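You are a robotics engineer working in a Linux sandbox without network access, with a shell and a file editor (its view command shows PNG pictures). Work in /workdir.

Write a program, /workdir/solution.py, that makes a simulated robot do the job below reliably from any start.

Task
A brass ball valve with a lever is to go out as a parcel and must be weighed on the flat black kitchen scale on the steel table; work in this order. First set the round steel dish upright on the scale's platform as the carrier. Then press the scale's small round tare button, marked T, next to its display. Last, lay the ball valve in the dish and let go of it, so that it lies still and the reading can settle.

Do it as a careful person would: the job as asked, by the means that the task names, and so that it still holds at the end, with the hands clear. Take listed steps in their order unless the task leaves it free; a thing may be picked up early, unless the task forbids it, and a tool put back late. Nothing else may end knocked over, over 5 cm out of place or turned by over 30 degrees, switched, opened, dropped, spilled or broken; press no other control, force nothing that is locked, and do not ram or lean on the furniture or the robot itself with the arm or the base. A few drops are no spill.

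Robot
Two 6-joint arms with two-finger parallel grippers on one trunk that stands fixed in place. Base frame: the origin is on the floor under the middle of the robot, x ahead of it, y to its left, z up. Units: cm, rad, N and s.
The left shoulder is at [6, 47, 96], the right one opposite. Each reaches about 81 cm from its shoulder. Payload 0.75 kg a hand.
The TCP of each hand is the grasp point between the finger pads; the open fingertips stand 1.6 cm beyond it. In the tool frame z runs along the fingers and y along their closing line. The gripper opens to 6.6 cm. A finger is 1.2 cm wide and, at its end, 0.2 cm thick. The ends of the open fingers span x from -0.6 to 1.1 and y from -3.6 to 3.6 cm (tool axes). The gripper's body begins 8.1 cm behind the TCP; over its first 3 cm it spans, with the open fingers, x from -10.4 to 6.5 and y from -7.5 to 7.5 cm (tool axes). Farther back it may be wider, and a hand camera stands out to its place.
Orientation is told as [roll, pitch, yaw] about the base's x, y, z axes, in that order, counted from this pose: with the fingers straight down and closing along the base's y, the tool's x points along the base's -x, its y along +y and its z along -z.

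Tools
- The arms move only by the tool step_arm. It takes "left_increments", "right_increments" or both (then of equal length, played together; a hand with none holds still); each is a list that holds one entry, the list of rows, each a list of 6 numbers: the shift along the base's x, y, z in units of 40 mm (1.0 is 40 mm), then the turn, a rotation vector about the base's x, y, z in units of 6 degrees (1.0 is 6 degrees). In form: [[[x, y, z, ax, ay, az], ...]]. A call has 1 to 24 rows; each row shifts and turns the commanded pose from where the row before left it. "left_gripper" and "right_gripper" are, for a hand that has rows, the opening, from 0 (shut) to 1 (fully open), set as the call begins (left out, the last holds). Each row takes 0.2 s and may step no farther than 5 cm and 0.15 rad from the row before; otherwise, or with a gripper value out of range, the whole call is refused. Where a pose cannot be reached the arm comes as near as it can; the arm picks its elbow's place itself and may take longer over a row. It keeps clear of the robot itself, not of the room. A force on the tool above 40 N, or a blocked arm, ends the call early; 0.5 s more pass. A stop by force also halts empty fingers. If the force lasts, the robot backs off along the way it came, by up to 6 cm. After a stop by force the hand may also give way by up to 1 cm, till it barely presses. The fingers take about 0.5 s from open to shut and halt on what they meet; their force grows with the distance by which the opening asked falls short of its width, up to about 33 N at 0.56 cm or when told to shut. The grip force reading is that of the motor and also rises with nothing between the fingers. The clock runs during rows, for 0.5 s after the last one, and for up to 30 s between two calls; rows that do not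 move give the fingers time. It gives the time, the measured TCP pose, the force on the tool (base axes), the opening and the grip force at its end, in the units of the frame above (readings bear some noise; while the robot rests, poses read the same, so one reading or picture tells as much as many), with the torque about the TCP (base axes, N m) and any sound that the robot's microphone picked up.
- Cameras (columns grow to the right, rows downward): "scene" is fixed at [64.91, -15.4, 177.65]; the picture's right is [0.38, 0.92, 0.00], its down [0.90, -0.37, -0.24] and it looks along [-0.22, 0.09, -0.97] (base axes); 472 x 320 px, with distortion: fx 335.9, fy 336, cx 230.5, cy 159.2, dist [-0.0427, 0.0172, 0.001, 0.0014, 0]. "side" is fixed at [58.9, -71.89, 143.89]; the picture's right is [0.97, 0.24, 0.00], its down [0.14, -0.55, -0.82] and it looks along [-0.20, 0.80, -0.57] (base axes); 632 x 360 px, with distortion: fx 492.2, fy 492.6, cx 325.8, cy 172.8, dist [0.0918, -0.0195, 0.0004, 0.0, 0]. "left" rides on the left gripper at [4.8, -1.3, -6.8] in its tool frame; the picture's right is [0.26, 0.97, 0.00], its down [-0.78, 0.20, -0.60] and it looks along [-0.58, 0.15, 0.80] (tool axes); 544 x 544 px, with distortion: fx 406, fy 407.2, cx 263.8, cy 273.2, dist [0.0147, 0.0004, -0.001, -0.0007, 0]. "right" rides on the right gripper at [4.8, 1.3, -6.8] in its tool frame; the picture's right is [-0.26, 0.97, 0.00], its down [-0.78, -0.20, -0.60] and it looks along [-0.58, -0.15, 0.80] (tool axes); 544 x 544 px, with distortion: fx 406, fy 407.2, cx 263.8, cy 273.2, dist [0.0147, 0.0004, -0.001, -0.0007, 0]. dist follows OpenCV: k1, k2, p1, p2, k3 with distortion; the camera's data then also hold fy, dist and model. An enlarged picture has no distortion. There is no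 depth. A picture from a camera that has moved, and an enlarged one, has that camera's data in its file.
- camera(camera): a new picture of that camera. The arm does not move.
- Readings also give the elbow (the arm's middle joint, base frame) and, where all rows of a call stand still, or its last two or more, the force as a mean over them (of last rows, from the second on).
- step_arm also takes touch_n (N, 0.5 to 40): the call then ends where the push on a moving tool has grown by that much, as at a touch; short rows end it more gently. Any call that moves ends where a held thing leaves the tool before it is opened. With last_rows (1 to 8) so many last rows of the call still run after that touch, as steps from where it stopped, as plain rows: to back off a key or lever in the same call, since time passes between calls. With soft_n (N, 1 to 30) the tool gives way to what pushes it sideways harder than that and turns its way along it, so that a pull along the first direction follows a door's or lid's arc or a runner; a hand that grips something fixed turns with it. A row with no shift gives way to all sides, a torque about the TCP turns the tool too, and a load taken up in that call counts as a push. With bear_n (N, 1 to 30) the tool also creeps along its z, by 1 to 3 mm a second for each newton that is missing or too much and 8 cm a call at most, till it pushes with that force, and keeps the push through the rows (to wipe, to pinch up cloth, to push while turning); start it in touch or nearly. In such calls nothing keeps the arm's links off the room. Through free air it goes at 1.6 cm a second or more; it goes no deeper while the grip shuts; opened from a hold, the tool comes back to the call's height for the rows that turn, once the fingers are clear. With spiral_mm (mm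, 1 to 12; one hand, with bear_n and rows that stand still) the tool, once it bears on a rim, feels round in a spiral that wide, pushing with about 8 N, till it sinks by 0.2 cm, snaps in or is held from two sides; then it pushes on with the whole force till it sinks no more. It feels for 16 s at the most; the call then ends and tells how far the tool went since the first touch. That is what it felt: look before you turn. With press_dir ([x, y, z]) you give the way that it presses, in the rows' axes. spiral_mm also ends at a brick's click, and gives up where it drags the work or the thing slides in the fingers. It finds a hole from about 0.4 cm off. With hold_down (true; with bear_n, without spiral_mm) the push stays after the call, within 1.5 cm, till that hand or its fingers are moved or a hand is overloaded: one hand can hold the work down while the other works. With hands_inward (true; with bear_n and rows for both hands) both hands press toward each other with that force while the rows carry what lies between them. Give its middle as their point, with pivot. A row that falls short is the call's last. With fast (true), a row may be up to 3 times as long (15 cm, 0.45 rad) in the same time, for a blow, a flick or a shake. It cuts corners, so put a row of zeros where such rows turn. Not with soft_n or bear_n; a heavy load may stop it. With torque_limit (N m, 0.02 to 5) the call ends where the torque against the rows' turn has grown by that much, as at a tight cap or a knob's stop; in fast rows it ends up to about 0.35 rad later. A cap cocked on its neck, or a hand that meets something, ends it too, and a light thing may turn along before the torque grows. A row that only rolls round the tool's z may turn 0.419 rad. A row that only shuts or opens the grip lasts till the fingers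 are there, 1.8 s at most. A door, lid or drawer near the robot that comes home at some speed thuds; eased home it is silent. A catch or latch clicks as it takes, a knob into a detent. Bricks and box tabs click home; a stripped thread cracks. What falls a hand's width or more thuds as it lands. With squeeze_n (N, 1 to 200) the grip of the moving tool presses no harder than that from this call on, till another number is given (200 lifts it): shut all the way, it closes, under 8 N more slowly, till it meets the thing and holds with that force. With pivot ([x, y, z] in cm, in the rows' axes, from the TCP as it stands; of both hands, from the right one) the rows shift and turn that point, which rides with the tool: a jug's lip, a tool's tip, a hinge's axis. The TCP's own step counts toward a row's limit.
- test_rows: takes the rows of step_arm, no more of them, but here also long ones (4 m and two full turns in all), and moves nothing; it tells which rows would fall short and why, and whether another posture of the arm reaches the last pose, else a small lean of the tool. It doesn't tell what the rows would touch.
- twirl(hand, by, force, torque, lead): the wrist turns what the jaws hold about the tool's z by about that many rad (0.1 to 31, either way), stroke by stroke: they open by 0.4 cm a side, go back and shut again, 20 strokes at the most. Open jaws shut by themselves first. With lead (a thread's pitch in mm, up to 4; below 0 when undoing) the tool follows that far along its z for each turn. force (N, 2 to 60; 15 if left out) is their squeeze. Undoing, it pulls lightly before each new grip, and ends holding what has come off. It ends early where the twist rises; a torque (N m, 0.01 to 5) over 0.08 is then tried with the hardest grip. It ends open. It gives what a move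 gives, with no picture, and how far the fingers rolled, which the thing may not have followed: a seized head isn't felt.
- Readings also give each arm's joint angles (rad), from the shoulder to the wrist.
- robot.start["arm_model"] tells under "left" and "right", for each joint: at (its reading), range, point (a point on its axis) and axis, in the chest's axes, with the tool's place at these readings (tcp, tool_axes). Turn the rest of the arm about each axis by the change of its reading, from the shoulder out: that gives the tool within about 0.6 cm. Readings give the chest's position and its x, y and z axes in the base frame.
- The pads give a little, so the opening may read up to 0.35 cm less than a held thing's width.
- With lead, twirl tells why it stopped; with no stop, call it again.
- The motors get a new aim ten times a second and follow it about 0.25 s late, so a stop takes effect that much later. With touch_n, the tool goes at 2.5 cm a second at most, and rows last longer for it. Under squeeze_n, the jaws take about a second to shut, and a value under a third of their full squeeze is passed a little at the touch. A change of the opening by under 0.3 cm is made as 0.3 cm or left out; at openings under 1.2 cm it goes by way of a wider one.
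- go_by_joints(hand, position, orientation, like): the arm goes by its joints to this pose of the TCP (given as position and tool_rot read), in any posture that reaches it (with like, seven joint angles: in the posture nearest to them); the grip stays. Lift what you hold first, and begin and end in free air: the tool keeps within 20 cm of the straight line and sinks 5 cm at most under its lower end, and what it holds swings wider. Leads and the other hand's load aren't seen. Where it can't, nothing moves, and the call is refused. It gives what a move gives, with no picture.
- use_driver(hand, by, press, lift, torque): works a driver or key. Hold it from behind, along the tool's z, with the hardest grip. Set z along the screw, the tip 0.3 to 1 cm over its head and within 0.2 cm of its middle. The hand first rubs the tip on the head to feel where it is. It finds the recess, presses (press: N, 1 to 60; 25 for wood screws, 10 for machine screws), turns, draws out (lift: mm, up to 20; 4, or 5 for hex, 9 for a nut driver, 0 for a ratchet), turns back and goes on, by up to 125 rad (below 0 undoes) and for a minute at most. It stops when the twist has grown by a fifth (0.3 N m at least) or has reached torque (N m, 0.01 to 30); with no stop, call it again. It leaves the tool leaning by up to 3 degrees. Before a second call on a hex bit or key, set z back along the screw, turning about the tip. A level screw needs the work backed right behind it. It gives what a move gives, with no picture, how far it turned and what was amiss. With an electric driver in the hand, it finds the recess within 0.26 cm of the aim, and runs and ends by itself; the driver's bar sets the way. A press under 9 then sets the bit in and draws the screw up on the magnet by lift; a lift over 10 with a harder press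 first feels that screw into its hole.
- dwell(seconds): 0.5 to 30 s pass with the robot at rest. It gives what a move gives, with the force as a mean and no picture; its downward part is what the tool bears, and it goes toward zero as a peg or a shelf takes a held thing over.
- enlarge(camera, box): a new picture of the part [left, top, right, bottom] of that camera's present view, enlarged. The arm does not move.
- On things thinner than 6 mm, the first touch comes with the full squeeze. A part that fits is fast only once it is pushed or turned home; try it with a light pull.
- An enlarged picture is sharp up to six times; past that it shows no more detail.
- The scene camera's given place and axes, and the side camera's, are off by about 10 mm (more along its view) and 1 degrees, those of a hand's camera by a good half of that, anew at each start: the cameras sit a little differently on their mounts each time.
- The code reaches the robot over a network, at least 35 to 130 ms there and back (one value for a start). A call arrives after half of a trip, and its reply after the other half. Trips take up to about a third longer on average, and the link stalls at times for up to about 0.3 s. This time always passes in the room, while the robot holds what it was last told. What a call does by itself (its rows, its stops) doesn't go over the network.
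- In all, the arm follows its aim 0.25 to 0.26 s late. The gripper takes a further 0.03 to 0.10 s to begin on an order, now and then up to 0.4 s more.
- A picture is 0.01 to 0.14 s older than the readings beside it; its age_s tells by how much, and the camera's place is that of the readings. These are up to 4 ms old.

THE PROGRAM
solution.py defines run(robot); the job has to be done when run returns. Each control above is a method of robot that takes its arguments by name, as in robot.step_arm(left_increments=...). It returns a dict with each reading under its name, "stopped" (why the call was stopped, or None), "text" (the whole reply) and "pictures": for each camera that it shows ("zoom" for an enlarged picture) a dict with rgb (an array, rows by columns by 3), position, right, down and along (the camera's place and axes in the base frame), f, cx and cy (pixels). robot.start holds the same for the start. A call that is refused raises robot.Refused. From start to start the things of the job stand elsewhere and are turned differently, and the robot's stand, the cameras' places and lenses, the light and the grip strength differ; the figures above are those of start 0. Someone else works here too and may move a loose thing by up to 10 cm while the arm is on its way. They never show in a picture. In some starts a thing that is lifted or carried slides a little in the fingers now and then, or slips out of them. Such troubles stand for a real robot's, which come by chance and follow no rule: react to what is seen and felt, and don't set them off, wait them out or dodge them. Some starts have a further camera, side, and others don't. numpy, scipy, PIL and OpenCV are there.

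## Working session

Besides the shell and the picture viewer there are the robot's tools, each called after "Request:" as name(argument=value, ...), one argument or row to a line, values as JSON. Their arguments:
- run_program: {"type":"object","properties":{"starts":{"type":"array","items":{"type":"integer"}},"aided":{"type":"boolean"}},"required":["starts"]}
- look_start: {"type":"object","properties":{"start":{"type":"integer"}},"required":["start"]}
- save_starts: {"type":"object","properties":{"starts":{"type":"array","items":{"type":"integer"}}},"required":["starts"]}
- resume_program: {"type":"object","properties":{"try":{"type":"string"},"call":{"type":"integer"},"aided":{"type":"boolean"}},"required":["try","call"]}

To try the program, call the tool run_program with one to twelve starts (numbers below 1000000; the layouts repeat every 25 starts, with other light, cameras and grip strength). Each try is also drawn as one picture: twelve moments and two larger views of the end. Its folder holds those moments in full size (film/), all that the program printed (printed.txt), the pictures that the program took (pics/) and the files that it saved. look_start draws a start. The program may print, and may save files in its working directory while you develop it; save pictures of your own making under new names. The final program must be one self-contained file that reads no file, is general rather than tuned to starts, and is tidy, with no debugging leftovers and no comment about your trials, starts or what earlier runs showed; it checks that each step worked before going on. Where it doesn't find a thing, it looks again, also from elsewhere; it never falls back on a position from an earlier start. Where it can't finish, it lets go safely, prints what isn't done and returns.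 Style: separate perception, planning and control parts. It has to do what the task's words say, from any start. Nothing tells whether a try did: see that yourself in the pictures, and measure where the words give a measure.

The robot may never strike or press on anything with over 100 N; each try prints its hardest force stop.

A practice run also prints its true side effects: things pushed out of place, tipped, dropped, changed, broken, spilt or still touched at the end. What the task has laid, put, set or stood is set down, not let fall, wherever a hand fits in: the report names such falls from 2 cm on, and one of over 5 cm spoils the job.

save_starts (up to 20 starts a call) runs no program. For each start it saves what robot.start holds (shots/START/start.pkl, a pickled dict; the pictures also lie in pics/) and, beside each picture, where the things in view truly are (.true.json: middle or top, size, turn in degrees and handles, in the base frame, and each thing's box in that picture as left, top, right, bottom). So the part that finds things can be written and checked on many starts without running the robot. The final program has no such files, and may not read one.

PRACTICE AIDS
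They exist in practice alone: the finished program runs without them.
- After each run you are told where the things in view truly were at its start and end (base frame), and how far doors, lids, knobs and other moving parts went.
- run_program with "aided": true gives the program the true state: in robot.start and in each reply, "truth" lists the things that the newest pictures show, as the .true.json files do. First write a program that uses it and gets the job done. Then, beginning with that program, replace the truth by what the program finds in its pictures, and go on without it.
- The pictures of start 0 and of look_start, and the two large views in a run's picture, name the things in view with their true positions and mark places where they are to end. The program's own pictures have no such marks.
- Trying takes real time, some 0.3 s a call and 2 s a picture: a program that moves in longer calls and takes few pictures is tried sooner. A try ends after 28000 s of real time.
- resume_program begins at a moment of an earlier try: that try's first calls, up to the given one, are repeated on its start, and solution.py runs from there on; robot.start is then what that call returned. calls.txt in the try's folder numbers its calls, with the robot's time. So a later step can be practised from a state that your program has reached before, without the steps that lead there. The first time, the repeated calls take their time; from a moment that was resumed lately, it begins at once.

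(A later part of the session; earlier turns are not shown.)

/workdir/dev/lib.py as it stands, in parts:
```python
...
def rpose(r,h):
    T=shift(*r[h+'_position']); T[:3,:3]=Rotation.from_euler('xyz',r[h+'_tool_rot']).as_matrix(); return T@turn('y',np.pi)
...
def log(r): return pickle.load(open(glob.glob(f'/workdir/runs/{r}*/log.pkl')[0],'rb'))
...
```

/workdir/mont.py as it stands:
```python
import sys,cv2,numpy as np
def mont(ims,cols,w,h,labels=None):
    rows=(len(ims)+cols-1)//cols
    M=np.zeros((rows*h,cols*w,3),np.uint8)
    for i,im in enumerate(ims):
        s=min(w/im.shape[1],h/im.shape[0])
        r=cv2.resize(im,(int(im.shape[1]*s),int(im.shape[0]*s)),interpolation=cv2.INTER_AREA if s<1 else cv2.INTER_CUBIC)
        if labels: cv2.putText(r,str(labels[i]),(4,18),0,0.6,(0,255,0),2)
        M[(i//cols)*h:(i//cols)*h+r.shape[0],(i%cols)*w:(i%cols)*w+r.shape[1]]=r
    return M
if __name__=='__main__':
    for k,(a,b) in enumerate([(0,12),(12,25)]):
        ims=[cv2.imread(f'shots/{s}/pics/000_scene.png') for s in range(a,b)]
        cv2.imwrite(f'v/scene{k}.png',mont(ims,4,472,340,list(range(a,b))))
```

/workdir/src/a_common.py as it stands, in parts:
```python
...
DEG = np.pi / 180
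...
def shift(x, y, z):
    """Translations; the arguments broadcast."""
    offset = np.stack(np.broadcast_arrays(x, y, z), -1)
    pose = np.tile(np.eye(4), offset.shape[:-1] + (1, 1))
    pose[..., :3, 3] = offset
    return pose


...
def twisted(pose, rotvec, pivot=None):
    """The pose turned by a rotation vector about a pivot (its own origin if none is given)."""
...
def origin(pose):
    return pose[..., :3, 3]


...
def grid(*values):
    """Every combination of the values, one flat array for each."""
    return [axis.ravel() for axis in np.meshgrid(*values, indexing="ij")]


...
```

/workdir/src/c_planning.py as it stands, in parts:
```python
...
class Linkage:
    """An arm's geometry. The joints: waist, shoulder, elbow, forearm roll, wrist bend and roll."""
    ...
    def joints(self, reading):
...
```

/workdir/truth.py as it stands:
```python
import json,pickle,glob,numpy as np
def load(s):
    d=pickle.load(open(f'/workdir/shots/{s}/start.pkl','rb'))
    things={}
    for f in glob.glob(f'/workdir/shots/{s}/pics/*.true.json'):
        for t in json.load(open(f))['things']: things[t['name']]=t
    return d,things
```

```bash
cd /workdir && cat > dev/joints.py <<'EOF'
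exec(open('/workdir/dev/lib.py').read())
def series(r):
    L=log(r); out=[]
    st=int(glob.glob(f'/workdir/runs/{r}*')[0].split('start')[-1])
    first=L[0][1]
    cmd={}; prev=None
    for name,x in L:
        if name!='step_arm': continue
        a=x['args']; h='left' if 'left_increments' in a else 'right'
        lk=Linkage(np.add(x['chest position'],(6,47 if h=='left' else -47,0)))
        if 'aim' in x and x['aim'] is not None:
            T=x['aim'][h]
        else:
            if h not in cmd: cmd[h]=rpose(load(st)[0],h)
            T=cmd[h]
            for row in a[h+'_increments'][0]:
                T=shift(*(4*np.array(row[:3])))@twisted(T,np.array(row[3:])*6*DEG)
            cmd[h]=T
        M=rpose(x,h)
        out.append(dict(n=x['n'],h=h,qc=lk.joints(T),qm=lk.joints(M),T=T,M=M,raw=np.array(x[h+'_joint angles']),F=x[h+'_contact_force'],rows=len(a[h+'_increments'][0]),w=x[h+'_gripper_width']))
    return out
if __name__=='__main__':
    last={}
    for s in series(sys.argv[1]):
        d=s['qm']-last.get(s['h'],s['qm']); last[s['h']]=s['qm']
        print('%3d %s'%(s['n'],s['h'][0]),'cmd-meas',np.round(1000*(s['qc']-s['qm'])).astype(int),'moved',np.round(1000*d).astype(int),'q',s['qm'][1:3],origin(s['M']),s['rows'])
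EOF
python dev/joints.py 007
```

```text
  1 l cmd-meas [-4  9 14  4 -4  0] moved [0 0 0 0 0 0] q [1.68 1.55] [ 28.73  33.32 110.34] 11
  2 r cmd-meas [-1 22 28 -5 -9 -3] moved [0 0 0 0 0 0] q [1.66 1.53] [ 28.9  -33.02 110.43] 10
  6 l cmd-meas [ -9   3  14  19 -11  -2] moved [-141 -663 -711   -2  -25  514] q [1.01 0.83] [ 42.62  17.25 107.33] 10
  8 l cmd-meas [ -8   8  16  10  -7 -10] moved [ 139  684  716    0   20 -549] q [1.7  1.55] [ 28.46  33.38 110.75] 10
  9 r cmd-meas [  7  -4  -9 -17  -1   9] moved [ 431 -799 -652  -19 -589 -478] q [0.86 0.88] [ 38.92   1.14 100.74] 17
 11 r cmd-meas [ 5 11 20 -6 -8  9] moved [-463  795  622   44  639  495] q [1.66 1.5 ] [ 28.7  -33.56 111.23] 17
 15 l cmd-meas [ -7 -22 -34  15  12  -4] moved [-614 -840 -638  158 -521  150] q [0.86 0.91] [31.47 -3.7  98.8 ] 18
 17 l cmd-meas [  8 -17 -32 -23  15   8] moved [  115  -194  -223  -133   118 -1177] q [0.66 0.69] [36.22 -3.75 94.67] 18
 19 l cmd-meas [  6 -16 -35 -19  19   9] moved [ 2 -1  3 -4 -5 -1] q [0.66 0.69] [36.27 -3.75 94.49] 4
 20 l cmd-meas [  5 -26 -36 -17  21  11] moved [   6  -52   75  -22 -159   33] q [0.61 0.77] [36.85 -4.8  89.59] 7
 21 l cmd-meas [  6 -19 -34 -20  13  10] moved [-11 -48 -59  22   6 -20] q [0.56 0.71] [37.09 -5.77 88.7 ] 4
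 22 l cmd-meas [  9  21 -29 -17  14  14] moved [ 13   8  45 -30  -8  17] q [0.57 0.75] [36.86 -4.88 87.63] 3
 23 l cmd-meas [  4  16 -33 -15  12   9] moved [ -8   1 -44  25   4 -13] q [0.57 0.71] [37.34 -5.76 89.24] 3
 24 l cmd-meas [  9  16 -30 -20  13  19] moved [  6   2  51 -17  -7   7] q [0.57 0.76] [36.84 -4.78 87.59] 4
 25 l cmd-meas [  9  15 -31 -20  14  18] moved [0 1 0 0 0 1] q [0.57 0.76] [36.85 -4.78 87.64] 4
 26 l cmd-meas [  8  15 -30 -20  12  17] moved [ 1  0 -1  0  1  1] q [0.57 0.76] [36.88 -4.77 87.68] 4
 27 l cmd-meas [  7  35 -18 -19  10  15] moved [   3   66 -101    0  174    1] q [0.64 0.66] [36.65 -4.03 94.32] 10
 28 l cmd-meas [-8  9 19 10 -5 -6] moved [ 513 1038  846  -31  429 1039] q [1.68 1.51] [ 28.78  33.25 111.59] 19
 30 l cmd-meas [-10 -17 -25  18   5 -13] moved [-498 -847 -645  172 -520  122] q [0.83 0.86] [38.37 -0.16 98.93] 17
 32 l cmd-meas [  7 -14 -21 -18   6   1] moved [   81  -184  -204   -77   109 -1346] q [0.65 0.66] [42.2   0.1  94.73] 20
 34 l cmd-meas [  8 -12 -20 -19   5   8] moved [ 0 -1 -2  2  1 -7] q [0.64 0.65] [42.22  0.09 94.71] 4
 35 l cmd-meas [  7 -20 -22 -18   6  12] moved [   9  -57   77  -17 -166   17] q [0.59 0.73] [43.12 -0.86 89.45] 7
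 36 l cmd-meas [  8 -21 -37 -19   9  21] moved [  1 -37 -37   1 -11  12] q [0.55 0.7 ] [43.66 -1.47 88.56] 4
 37 l cmd-meas [  8 -14 -13 -25  13  12] moved [-1 -6 11  5 17 -7] q [0.54 0.71] [43.33 -0.92 87.71] 2
 38 l cmd-meas [  9  26 -23 -22   5  19] moved [  1   1 -22 -10 -24   9] q [0.55 0.68] [43.8  -1.79 88.63] 3
 39 l cmd-meas [  9  24 -15 -22  12  13] moved [  0   9  39  18  21 -13] q [0.55 0.72] [43.27 -0.6  87.71] 3
 40 l cmd-meas [  6  14 -18 -24  15  19] moved [ 3 11  3  1 -3 -6] q [0.57 0.73] [43.49 -0.52 88.28] 4
 41 l cmd-meas [  4  50  -5 -23  -2  21] moved [-10  31  51  -1 -94  10] q [0.6  0.78] [43.46 -1.56 88.92] 5
 42 l cmd-meas [  9  28 -17 -23   9  19] moved [ 374  402  566 -180 -175  436] q [1.   1.34] [48.78 18.16 92.88] 18
 43 l cmd-meas [  1 -17 -22 -16   9  12] moved [ -7 -11  14  35 -18 -16] q [0.99 1.36] [48.78 18.4  91.93] 2
 44 l cmd-meas [  3 -14 -20 -25   1  22] moved [ -3 -22   1 -10 -13   9] q [0.97 1.36] [48.72 18.1  90.88] 3
 45 l cmd-meas [  5 -15 -13 -23   0  24] moved [ -2  -3   0  -3 -10   0] q [0.96 1.36] [48.79 17.9  90.78] 2
 46 l cmd-meas [  6 -16 -12 -24  -3  25] moved [-1 -4  5 -1 -8  0] q [0.96 1.36] [48.77 17.88 90.49] 2
 47 l cmd-meas [  6 -18 -15 -24   0  26] moved [  0  -3  10  -1 -15   1] q [0.96 1.37] [48.73 17.89 90.09] 2
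 48 l cmd-meas [  6 -22 -11 -26  -3  27] moved [ 0 -1  1  0 -8  1] q [0.95 1.37] [48.8  17.84 90.03] 2
 49 l cmd-meas [  6   6 -23 -18   2  16] moved [ 1  1 -8 -2  8  1] q [0.96 1.37] [48.9  17.78 90.27] 1
 50 l cmd-meas [  5   5 -22 -18   7  21] moved [ 1  1 -2  0 -5 -6] q [0.96 1.36] [49.07 17.77 90.4 ] 4
 51 l cmd-meas [  7  19 -19 -16   9  10] moved [ 13 121 -73  14 173 -14] q [1.08 1.29] [48.6  18.85 98.03] 10
 52 l cmd-meas [-10   6  17   9  -6  -1] moved [ 25 598 241  63 719 783] q [1.68 1.53] [ 28.71  33.04 110.78] 13
 53 l cmd-meas [-8  6 16  7 -6 -2] moved [-1  0  1  2  0  1] q [1.68 1.53] [ 28.69  33.05 110.76] 4
 55 l cmd-meas [ -9 -19 -25  18   3  -8] moved [-247 -776 -545   15 -215  534] q [0.9  0.99] [40.58 12.65 97.38] 13
 57 l cmd-meas [ -8 -19 -26  16   6 -10] moved [-2  0  1  2 -3  1] q [0.9  0.99] [40.58 12.6  97.36] 4
 58 l cmd-meas [ -9 -17 -23  19   6  -8] moved [ -31 -252 -260    6  -15  -17] q [0.65 0.73] [43.63  7.39 92.08] 5
 59 l cmd-meas [ -8 -12  -1  17 -12  -9] moved [ -1 -15  65   2 -73  25] q [0.63 0.79] [43.51  7.47 89.35] 6
 60 l cmd-meas [ -9  27  -4  21  -8 -13] moved [  2   1 -29  -5  21 -21] q [0.63 0.76] [43.72  7.26 90.28] 2
 61 l cmd-meas [-10  29  -1  22  -5  -5] moved [  0   0  46   3 -41  12] q [0.63 0.81] [43.53  7.52 88.93] 3
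 62 l cmd-meas [-11  27 -22  23   7 -16] moved [  1   1 -29   0  34  -4] q [0.64 0.78] [43.61  7.51 89.87] 3
 63 l cmd-meas [-10 -16 -15  18   2 -15] moved [ -1   2  29   4 -28  -2] q [0.64 0.81] [43.52  7.63 89.13] 2
 64 l cmd-meas [-10 -12  -5  19  -7 -16] moved [ 0 -7 -1  0 -2  1] q [0.63 0.81] [43.55  7.61 88.8 ] 2
 65 l cmd-meas [-10 -12   3  19 -12 -16] moved [ 0 -3  0 -1 -6  0] q [0.63 0.81] [43.6   7.53 88.64] 2
 66 l cmd-meas [-10 -13  10  19 -18 -15] moved [ 0 -2  0  0 -4 -1] q [0.63 0.81] [43.63  7.49 88.53] 2
 67 l cmd-meas [-10 -21   9  18 -20 -15] moved [ 0  4  7  1 -8 -1] q [0.63 0.82] [43.63  7.49 88.52] 2
 68 l cmd-meas [-10 -29   8  18 -22 -16] moved [ 0  4  8  0 -8  1] q [0.63 0.82] [43.63  7.49 88.52] 2
 69 l cmd-meas [ -9  24 -29  14  15  -9] moved [  -3   17 -105   -7  129   -5] q [0.65 0.72] [43.45  7.25 92.57] 7
 70 l cmd-meas [-2 12 20  9 -3 -7] moved [ 262 1019  793   11  225 -546] q [1.67 1.51] [ 29.    32.93 111.22] 16
 71 l cmd-meas [-2 10 19  9 -4 -4] moved [-1  2  1  0  1 -3] q [1.67 1.51] [ 28.94  32.94 111.24] 4
 74 r cmd-meas [  7 -22 -47 -15  22  11] moved [  91 -968 -694 -181 -684 -124] q [0.69 0.81] [ 57.59 -14.65  93.68] 17
 76 r cmd-meas [  3  -9 -12 -20   7  23] moved [ -26   21  178 -196 -399  154] q [0.71 0.98] [ 61.88 -15.68  92.39] 5
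 78 r cmd-meas [  2 -14 -35 -12  15  10] moved [ -10 -119  -97  -10  -57    2] q [0.59 0.89] [ 64.28 -14.7   89.24] 7
 79 r cmd-meas [ -1 -13 -34 -10  23  11] moved [ -3 -57 -51   0  19 -10] q [0.53 0.84] [ 64.86 -14.73  87.29] 6
 80 r cmd-meas [  0  -8 -25 -13   8  15] moved [ -3  -5  -9   5 -18  -2] q [0.53 0.83] [ 65.27 -14.57  87.51] 2
 81 r cmd-meas [  1  33 -11 -18  22  16] moved [ 0  4 16 -8 13 12] q [0.53 0.84] [ 64.89 -15.01  86.98] 2
 82 r cmd-meas [  3  30 -27 -21  17  20] moved [ -2   2 -19  20 -21 -25] q [0.54 0.82] [ 65.43 -14.41  88.04] 3
 83 r cmd-meas [  4  30 -26 -13  17  13] moved [ 0  0 -1 -8 -1  7] q [0.54 0.82] [ 65.52 -14.48  88.13] 4
 84 r cmd-meas [  5  42 -36 -16  19  17] moved [  9  12  -3  12  77 -17] q [0.55 0.82] [ 64.47 -14.75  88.14] 4
 85 r cmd-meas [  1 -18 -50   9  26  -3] moved [ 590   59   55 -425  616 1111] q [0.61 0.88] [40.47 -1.6  90.57] 23
 86 r cmd-meas [ -6 -12 -24  13   8  -6] moved [ -7 -10  14  33 -39   9] q [0.6  0.89] [40.35 -1.38 89.12] 2
 87 r cmd-meas [ -4 -14 -28  12   7  -8] moved [ -1  -3  12   1 -11  10] q [0.59 0.9 ] [40.28 -1.48 88.57] 2
 88 r cmd-meas [ -3 -16 -31   0  12  -2] moved [ -2  -2   8  -2 -13   1] q [0.59 0.91] [40.34 -1.48 88.2 ] 2
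 89 r cmd-meas [ -2 -15 -25   4   9   0] moved [-1 -6 -1 -7 -4  5] q [0.59 0.91] [40.46 -1.47 87.96] 2
 90 r cmd-meas [ -3 -22 -26   9   8   2] moved [ 0  2  5 -7 -6  5] q [0.59 0.92] [40.51 -1.47 87.96] 2
 91 r cmd-meas [ -3 -26 -24  14   4   1] moved [ 1 -1  2 -7 -4  7] q [0.59 0.92] [40.58 -1.44 87.94] 2
 92 r cmd-meas [ -1   5 -40   9  14  -8] moved [ 1  0  0 -3  2 -7] q [0.59 0.92] [40.58 -1.44 88.01] 1
 93 r cmd-meas [ -1   5 -35  11  13  -5] moved [ 0  0 -5 -2  1 -3] q [0.59 0.91] [40.66 -1.36 88.18] 4
 94 r cmd-meas [ -3  30 -28  14  15  -6] moved [ 69  65 -80  22 146 -56] q [0.65 0.83] [37.34  0.11 94.12] 10
 95 r cmd-meas [-2 10  2 -4 -1 -4] moved [ -715   997   644   792   377 -1068] q [1.65 1.48] [ 29.13 -32.96 111.7 ] 17
 97 l cmd-meas [ -5 -23 -39   8  26   3] moved [-499 -889 -699  115 -314  -76] q [0.78 0.81] [35.13  0.86 97.03] 16
 99 l cmd-meas [  0 -29 -49   9  27  -5] moved [  33 -142 -142   57  -42 -158] q [0.64 0.67] [39.46 -0.72 94.03] 4
101 l cmd-meas [  1 -22 -23   7  15  -4] moved [   6  -57   71    5 -133   -7] q [0.58 0.74] [40.15 -1.18 88.82] 7
102 l cmd-meas [  1 -21 -25   6  20  -4] moved [  4 -20   9   1 -30  -1] q [0.56 0.75] [40.45 -1.21 87.42] 4
103 l cmd-meas [  1 -20 -23   6  17  -5] moved [ 0 -2 -2  0  3  1] q [0.56 0.75] [40.44 -1.19 87.38] 4
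104 l cmd-meas [  1  24 -23  -4  16   3] moved [  0   3 -79  -6  85  15] q [0.56 0.67] [40.58 -1.38 89.89] 5
105 l cmd-meas [ -2  -7 -17  14   5  -8] moved [ 369  114   51 -126   16  485] q [0.68 0.72] [53.47 13.03 94.54] 18
106 l cmd-meas [-11  -7  -5  26  -1 -25] moved [  -3  -10  127   29 -150  -19] q [0.67 0.85] [53.67 13.27 90.33] 8
107 l cmd-meas [ -8  -9 -28  12  16 -14] moved [ -5  -2 -22  -1  20 -11] q [0.67 0.82] [53.62 12.95 90.89] 2
108 l cmd-meas [ -8  -9 -12  18   4 -15] moved [  0  -2  19  -5 -20  -1] q [0.66 0.84] [53.51 12.93 90.24] 2
109 l cmd-meas [ -7 -11  -7  17  -2 -14] moved [-1 -1  3  1 -6 -1] q [0.66 0.85] [53.51 12.88 90.11] 2
110 l cmd-meas [ -7 -17  -5  16   0 -15] moved [  0   2   6   1 -12   0] q [0.67 0.85] [53.6  12.83 90.11] 2
111 l cmd-meas [ -7 -21  -1  15  -4 -13] moved [ 0  1  3  2 -7 -3] q [0.67 0.85] [53.64 12.8  90.11] 2
112 l cmd-meas [ -4   9  -6  16   1 -11] moved [-1  3 -7  3  3  1] q [0.67 0.85] [53.78 12.74 90.51] 1
113 l cmd-meas [ -3   9  -3  18   1 -10] moved [ 0  0 -3 -2  0 -1] q [0.67 0.85] [53.81 12.67 90.61] 4
114 l cmd-meas [ -3  34 -14   9  11   0] moved [-11  75 -98   1 166   5] q [0.75 0.75] [52.76 12.78 97.53] 10
115 l cmd-meas [ -8  10  19   9  -3 -12] moved [ 128  941  774  -82  416 -212] q [1.69 1.52] [ 28.91  33.46 111.35] 16
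```

```bash
cd /workdir && cat > dev/j2.py <<'EOF'
exec(open('/workdir/dev/joints.py').read().split("if __name__")[0])
import matplotlib; matplotlib.use('Agg'); import matplotlib.pyplot as plt
L=log('006'); rows=[]; last={}
for tag,x in L:
    if 'cmd' not in x: continue
    h=x['hand']; lk=Linkage((6,47 if h=='left' else -47,96))
    T=shift(*x['cmd'][0]); T[:3,:3]=x['cmd'][1]
    qc,qm=lk.joints(T),lk.joints(rpose(x,h))
    if h in last and abs(qc-last[h][0]).max()<.25: rows.append((qc-last[h][0],qm-last[h][1],qc-qm,last[h][0]-last[h][1],last[h][2]))
    d=qm-last[h][1] if h in last else 0*qm
    last[h]=(qc,qm,np.where(abs(d)>.004,np.sign(d),last[h][2] if h in last else 0))
R=np.array(rows)*1000
fig,ax=plt.subplots(2,3,figsize=(15,9))
for j in range(6):
    a=ax.flat[j]; w=R[:,4,j]/1000; m=R[:,1,j]
    a.scatter(m,R[:,2,j]-R[:,3,j],c=np.where(w>0,'r','b')); a.grid(); a.set_title('joint %d: change of residual vs moved; colour = last way'%j)
plt.tight_layout(); plt.savefig('v/j.png',dpi=80)
EOF
python dev/j2.py
```

```text
Traceback (most recent call last):
  File "/workdir/dev/j2.py", line 2, in <module>
    import matplotlib; matplotlib.use('Agg'); import matplotlib.pyplot as plt
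    ^^^^^^^^^^^^^^^^^
ModuleNotFoundError: No module named 'matplotlib'
```

View /workdir/v/j.png

```text
The path /workdir/v/j.png does not exist. Please provide a valid path.
```

```bash
cd /workdir && python - <<'EOF'
s=open('dev/j2.py').read()
s=s.replace("import matplotlib; matplotlib.use('Agg'); import matplotlib.pyplot as plt\n","")
s=s[:s.index('fig,ax')]
s+='''
for j in range(6):
    w=R[:,4,j]/1000; m=R[:,1,j]; dr=R[:,2,j]-R[:,3,j]
    rev=(m*w<-4); same=(m*w>4); stuck=abs(m)<2
    print(j,'reversal: n',rev.sum(),'jump %.1f +- %.1f'%(np.mean((dr*np.sign(m))[rev]),np.std((dr*np.sign(m))[rev])),'| same: n',same.sum(),'%.1f +- %.1f'%(np.mean((dr*np.sign(m))[same]),np.std((dr*np.sign(m))[same])),'| stuck',stuck.sum(),np.round(np.sort(dr[stuck]*-w[stuck])[-6:]))
    o=np.argsort(abs(m[rev])); print('    moved',np.round(abs(m[rev])[o]).astype(int)); print('    jump ',np.round((dr*np.sign(m))[rev][o]).astype(int))
'''
open('dev/j2.py','w').write(s)
EOF
python dev/j2.py
```

```text
0 reversal: n 28 jump 3.9 +- 2.8 | same: n 9 0.2 +- 2.4 | stuck 29 [4. 4. 4. 6. 7. 7.]
    moved [ 5  5  5  7  7  7  8  8  8  9 10 10 11 12 14 15 16 16 17 18 19 19 19 26 29 29 41 49]
    jump  [-2 -2  4  2  4  4  9  4  5  1  7  0  0  6  1  4  4  2  6  7  3  6  8  6  5  8  5  4]
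1 reversal: n 8 jump 32.8 +- 16.8 | same: n 17 7.2 +- 18.9 | stuck 41 [26. 26. 31. 31. 31. 35.]
    moved [ 8  9 15 15 18 29 48 55]
    jump  [ 3 22 44 15 58 42 39 40]
2 reversal: n 34 jump 18.9 +- 8.0 | same: n 19 0.7 +- 9.4 | stuck 10 [ 2.  2.  5. 14. 18. 24.]
    moved [  4   8   9  11  14  16  17  22  23  24  24  26  28  35  37  51  54  56  61  66  68  84  86  86  90  98 112 112 119 125 126 132 139 164]
    jump  [12 15 17 20 11 13 19 17 26 18  3 23 16 25 18 16 19 16  0 24 29 26  7 23 15 24 21 15 18 23 14 26 46 28]
3 reversal: n 31 jump 5.0 +- 5.3 | same: n 21 -2.5 +- 6.5 | stuck 14 [-0.  0.  1.  1.  1.  5.]
    moved [  5   6   8   8  10  10  10  10  11  11  15  15  16  16  18  18  18  25  27  27  34  37  37  40  46  49  54  56  96 115 161]
    jump  [ 11   4   5   0   6  -1  10   8   1   3   3   4  -1   9  -3   1   7  11   6   6   1   5 -10   2   6   4  13   7  18   5  11]
4 reversal: n 33 jump 10.6 +- 7.6 | same: n 23 -1.3 +- 6.7 | stuck 8 [-3. -1.  0.  1.  2.  3.]
    moved [ 13  16  18  19  20  23  24  25  28  30  32  40  46  49  56  56  57  61  68  72  76  83  87 100 109 109 110 117 119 120 131 145 183]
    jump  [10 -6 11 15  3 21  9 21 12  8 10  5  5  2  6 15  7 17 11 13  3  9 -3  5 31 10 18 -1 19 13 17 14 20]
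5 reversal: n 26 jump 5.8 +- 5.9 | same: n 28 -2.4 +- 7.0 | stuck 9 [0. 1. 1. 1. 2. 9.]
    moved [ 4  5  8  9  9 11 14 14 18 25 25 27 28 28 35 37 39 40 41 42 48 53 62 71 79 97]
    jump  [ 8 -1  6  3  0  2 -2  0  0  3 16  7 -2  1 15  3  5  8  9 13 11  9  3 14 19  1]
```

```bash
cd /workdir && cat > dev/pics.py <<'EOF'
import sys,glob,cv2,os
sys.path.insert(0,'/workdir')
from mont import mont
r=sys.argv[1]; pat=sys.argv[2:] 
fs=sorted(glob.glob(f'/workdir/runs/{r}*/pics/*.png'))
fs=[f for f in fs if not os.path.basename(f).startswith('000') and (not pat or any(p in os.path.basename(f) for p in pat))]
n=len(fs); cols=2 if n<=4 else 3 if n<=9 else 4 if n<=12 else 5
w=1500//cols
cv2.imwrite('/workdir/v/p.png',mont([cv2.imread(f) for f in fs],cols,w,w,[os.path.basename(f)[:-4] for f in fs]))
EOF
python dev/pics.py 007 left right zoom
```

```text
(no output)
```

View /workdir/v/p.png

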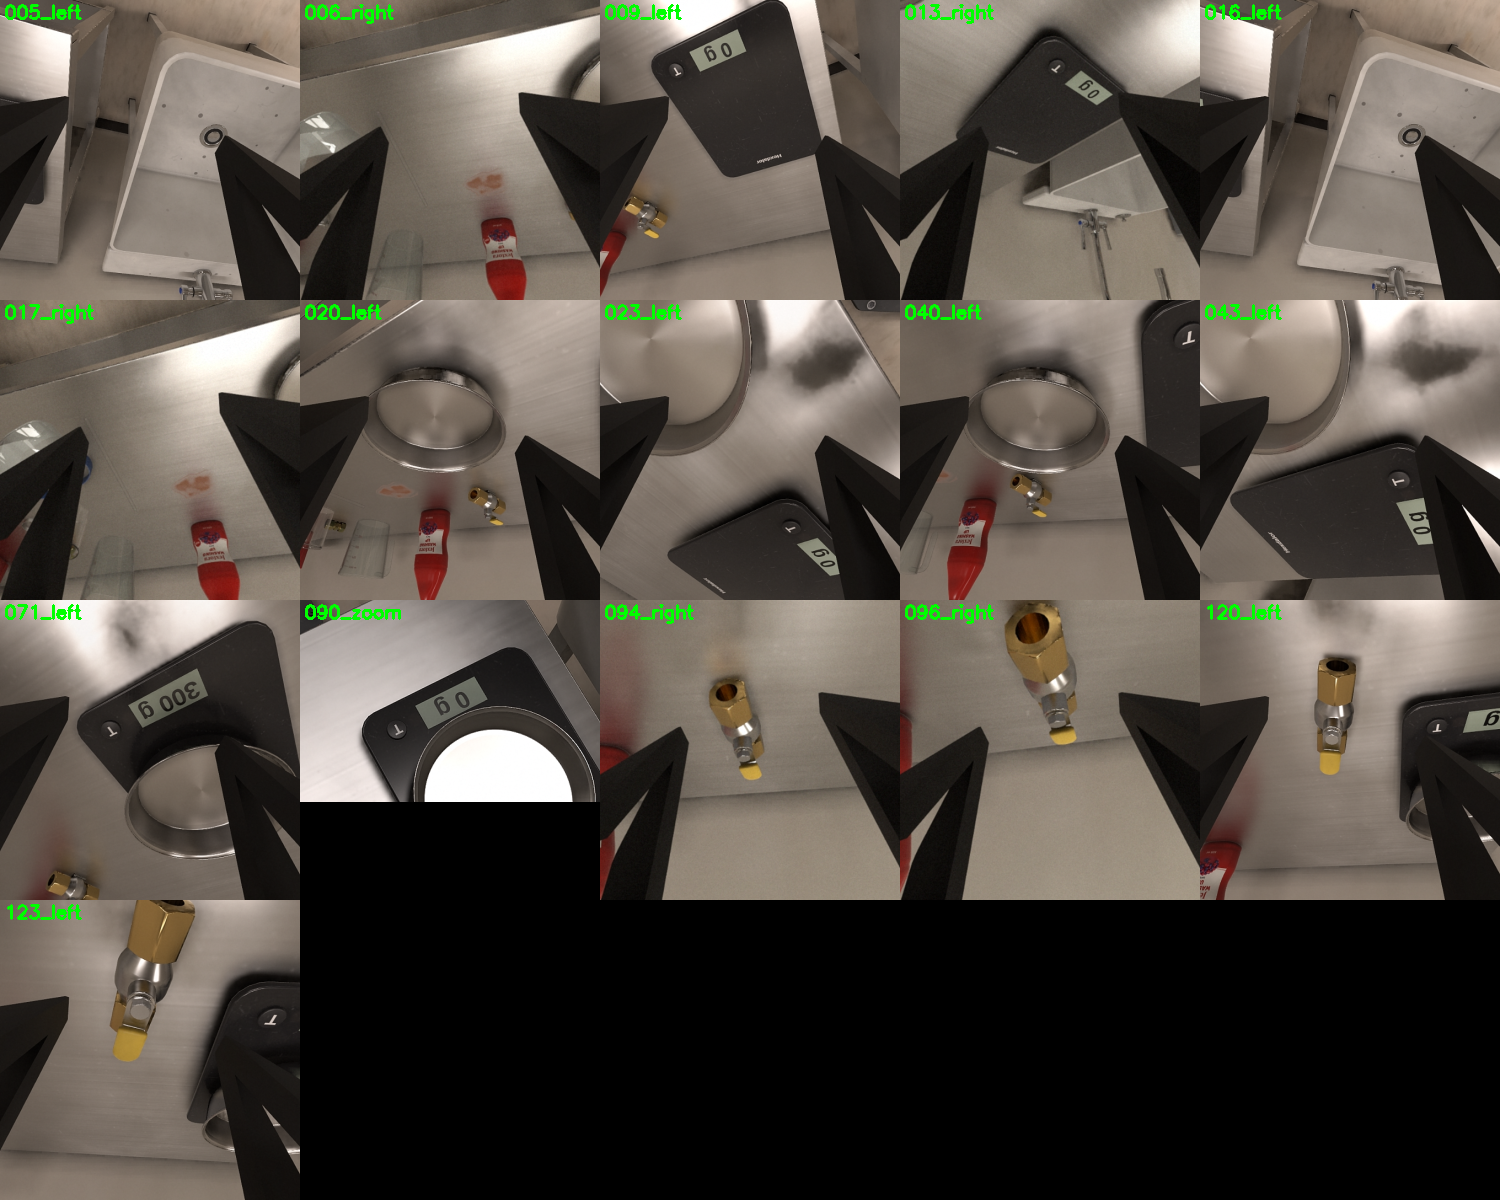

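```bash
cd /workdir
python - <<'EOF'
exec(open('/workdir/dev/lib.py').read())
for s in range(25):
    T=load(s)[1]
    if s+25<40: T.update(load(s+25)[1])
    print(s,' '.join('%s(%.0f,%.0f)'%(k.split()[-1][:7],*t['centre'][:2]) for k,t in T.items() if 'centre' in t and not any(w in k for w in('lever','button'))))
L=log('007'); print(L[64][1]['text']); print([k for k in L[64][1]])
EOF
```

```text
0 dish(40,-23) valve(71,-18) scale(52,11) rod(50,-36) goggles(44,-48) liquid(72,-33) beaker(60,-50)
1 dish(41,-11) valve(66,-14) scale(52,13) rod(50,-46) liquid(72,-31)
2 dish(39,-8) valve(62,7) scale(52,23) rod(50,-42) liquid(72,-21)
3 dish(41,-22) valve(75,-17) scale(57,8) rod(50,-46) goggles(44,-58) beaker(60,-60) liquid(77,-36)
4 dish(42,-23) valve(58,-30) rod(50,-36) scale(52,11) goggles(44,-48) liquid(72,-33) beaker(60,-50)
5 dish(38,-20) valve(61,-10) rod(50,-42) scale(48,13) liquid(68,-31) goggles(44,-53) beaker(60,-55)
6 dish(48,-5) valve(66,-13) scale(52,16) rod(50,-46) liquid(72,-28)
7 dish(44,-15) valve(68,-8) scale(52,9) liquid(72,-35) rod(50,-56)
8 dish(38,-26) valve(66,-12) scale(48,8) rod(50,-46) liquid(68,-36) goggles(44,-58)
9 dish(49,-17) valve(71,-19) scale(52,8)
10 dish(44,1) valve(53,-12) scale(57,22) rod(55,-42)
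11 dish(42,-15) valve(60,-16) rod(50,-46) scale(63,8) goggles(44,-58)
12 dish(46,-12) valve(66,-14) scale(52,12) rod(50,-46)
13 dish(48,-18) valve(75,-18) rod(50,-46) scale(58,8) goggles(44,-58) liquid(78,-36) beaker(60,-60)
14 dish(40,1) valve(56,-11) rod(50,-32) scale(52,19) goggles(44,-43) liquid(72,-25)
15 dish(41,-13) valve(74,-16) scale(52,16) rod(50,-42)
16 dish(45,-6) valve(65,-8) scale(49,18) rod(50,-36) liquid(69,-26) goggles(44,-48)
17 dish(38,-6) valve(56,-13) rod(50,-36) scale(52,22) liquid(72,-22) goggles(44,-48)
18 dish(40,-5) valve(63,-5) scale(52,29) rod(50,-32) goggles(44,-43)
19 dish(41,-5) valve(62,-4) scale(52,24) rod(50,-36) goggles(44,-48) liquid(72,-20)
20 dish(49,-5) valve(64,9) scale(52,27) rod(50,-36)
21 dish(41,-18) valve(66,-8) scale(52,7)
22 dish(40,-17) valve(68,-10) scale(60,8) rod(50,-46)
23 dish(44,-15) valve(65,3) scale(57,18) rod(50,-36)
24 dish(46,-24) valve(72,-31) scale(52,2)
clock: 118.6
left_position: [43.6, 7.53, 88.64]
left_tool_rot: [-0.004, -0.012, -0.786]
left_contact_force: [2.6, -2.5, 7.9]
left_wrist_torque: [0.31, 0.38, -0.02]
left_gripper_width: 0.0
left_gripper_force: 23.3
left_joint angles: [0.808, 0.747, 0.0, 1.004, 0.003, 1.381, 0.021]
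left_elbow: [23.12, 29.1, 113.98]
right_position: [28.39, -33.77, 111.46]
right_tool_rot: [0.014, 0.035, -0.045]
right_contact_force: [0.7, 0.0, 0.5]
right_wrist_torque: [0.01, -0.03, 0.03]
right_gripper_width: 6.61
right_gripper_force: 0.2
right_joint angles: [0.511, -0.298, 0.0, 1.702, 0.031, 1.761, 0.56]
right_elbow: [3.31, -48.52, 126.38]
left joints allow a turn about the tool's z of: [2.967, -2.967]
chest position: [-0.01, -0.01, 96.01]
chest axes: [[1.0, 0.0, 0.0], [0.0, 1.0, 0.0], [0.0, 0.0, 1.0]]
heard: click
['stopped', 'text', 'clock', 'left_position', 'left_tool_rot', 'left_contact_force', 'left_wrist_torque', 'left_gripper_width', 'left_gripper_force', 'left_joint angles', 'left_elbow', 'right_position', 'right_tool_rot', 'right_contact_force', 'right_wrist_torque', 'right_gripper_width', 'right_gripper_force', 'right_joint angles', 'right_elbow', "left joints allow a turn about the tool's z of", 'chest position', 'chest axes', 'heard', 'truth', 'pictures', 'args', 'n', 'state', 'skew', 'mounts', 'fixed', 'world']
```

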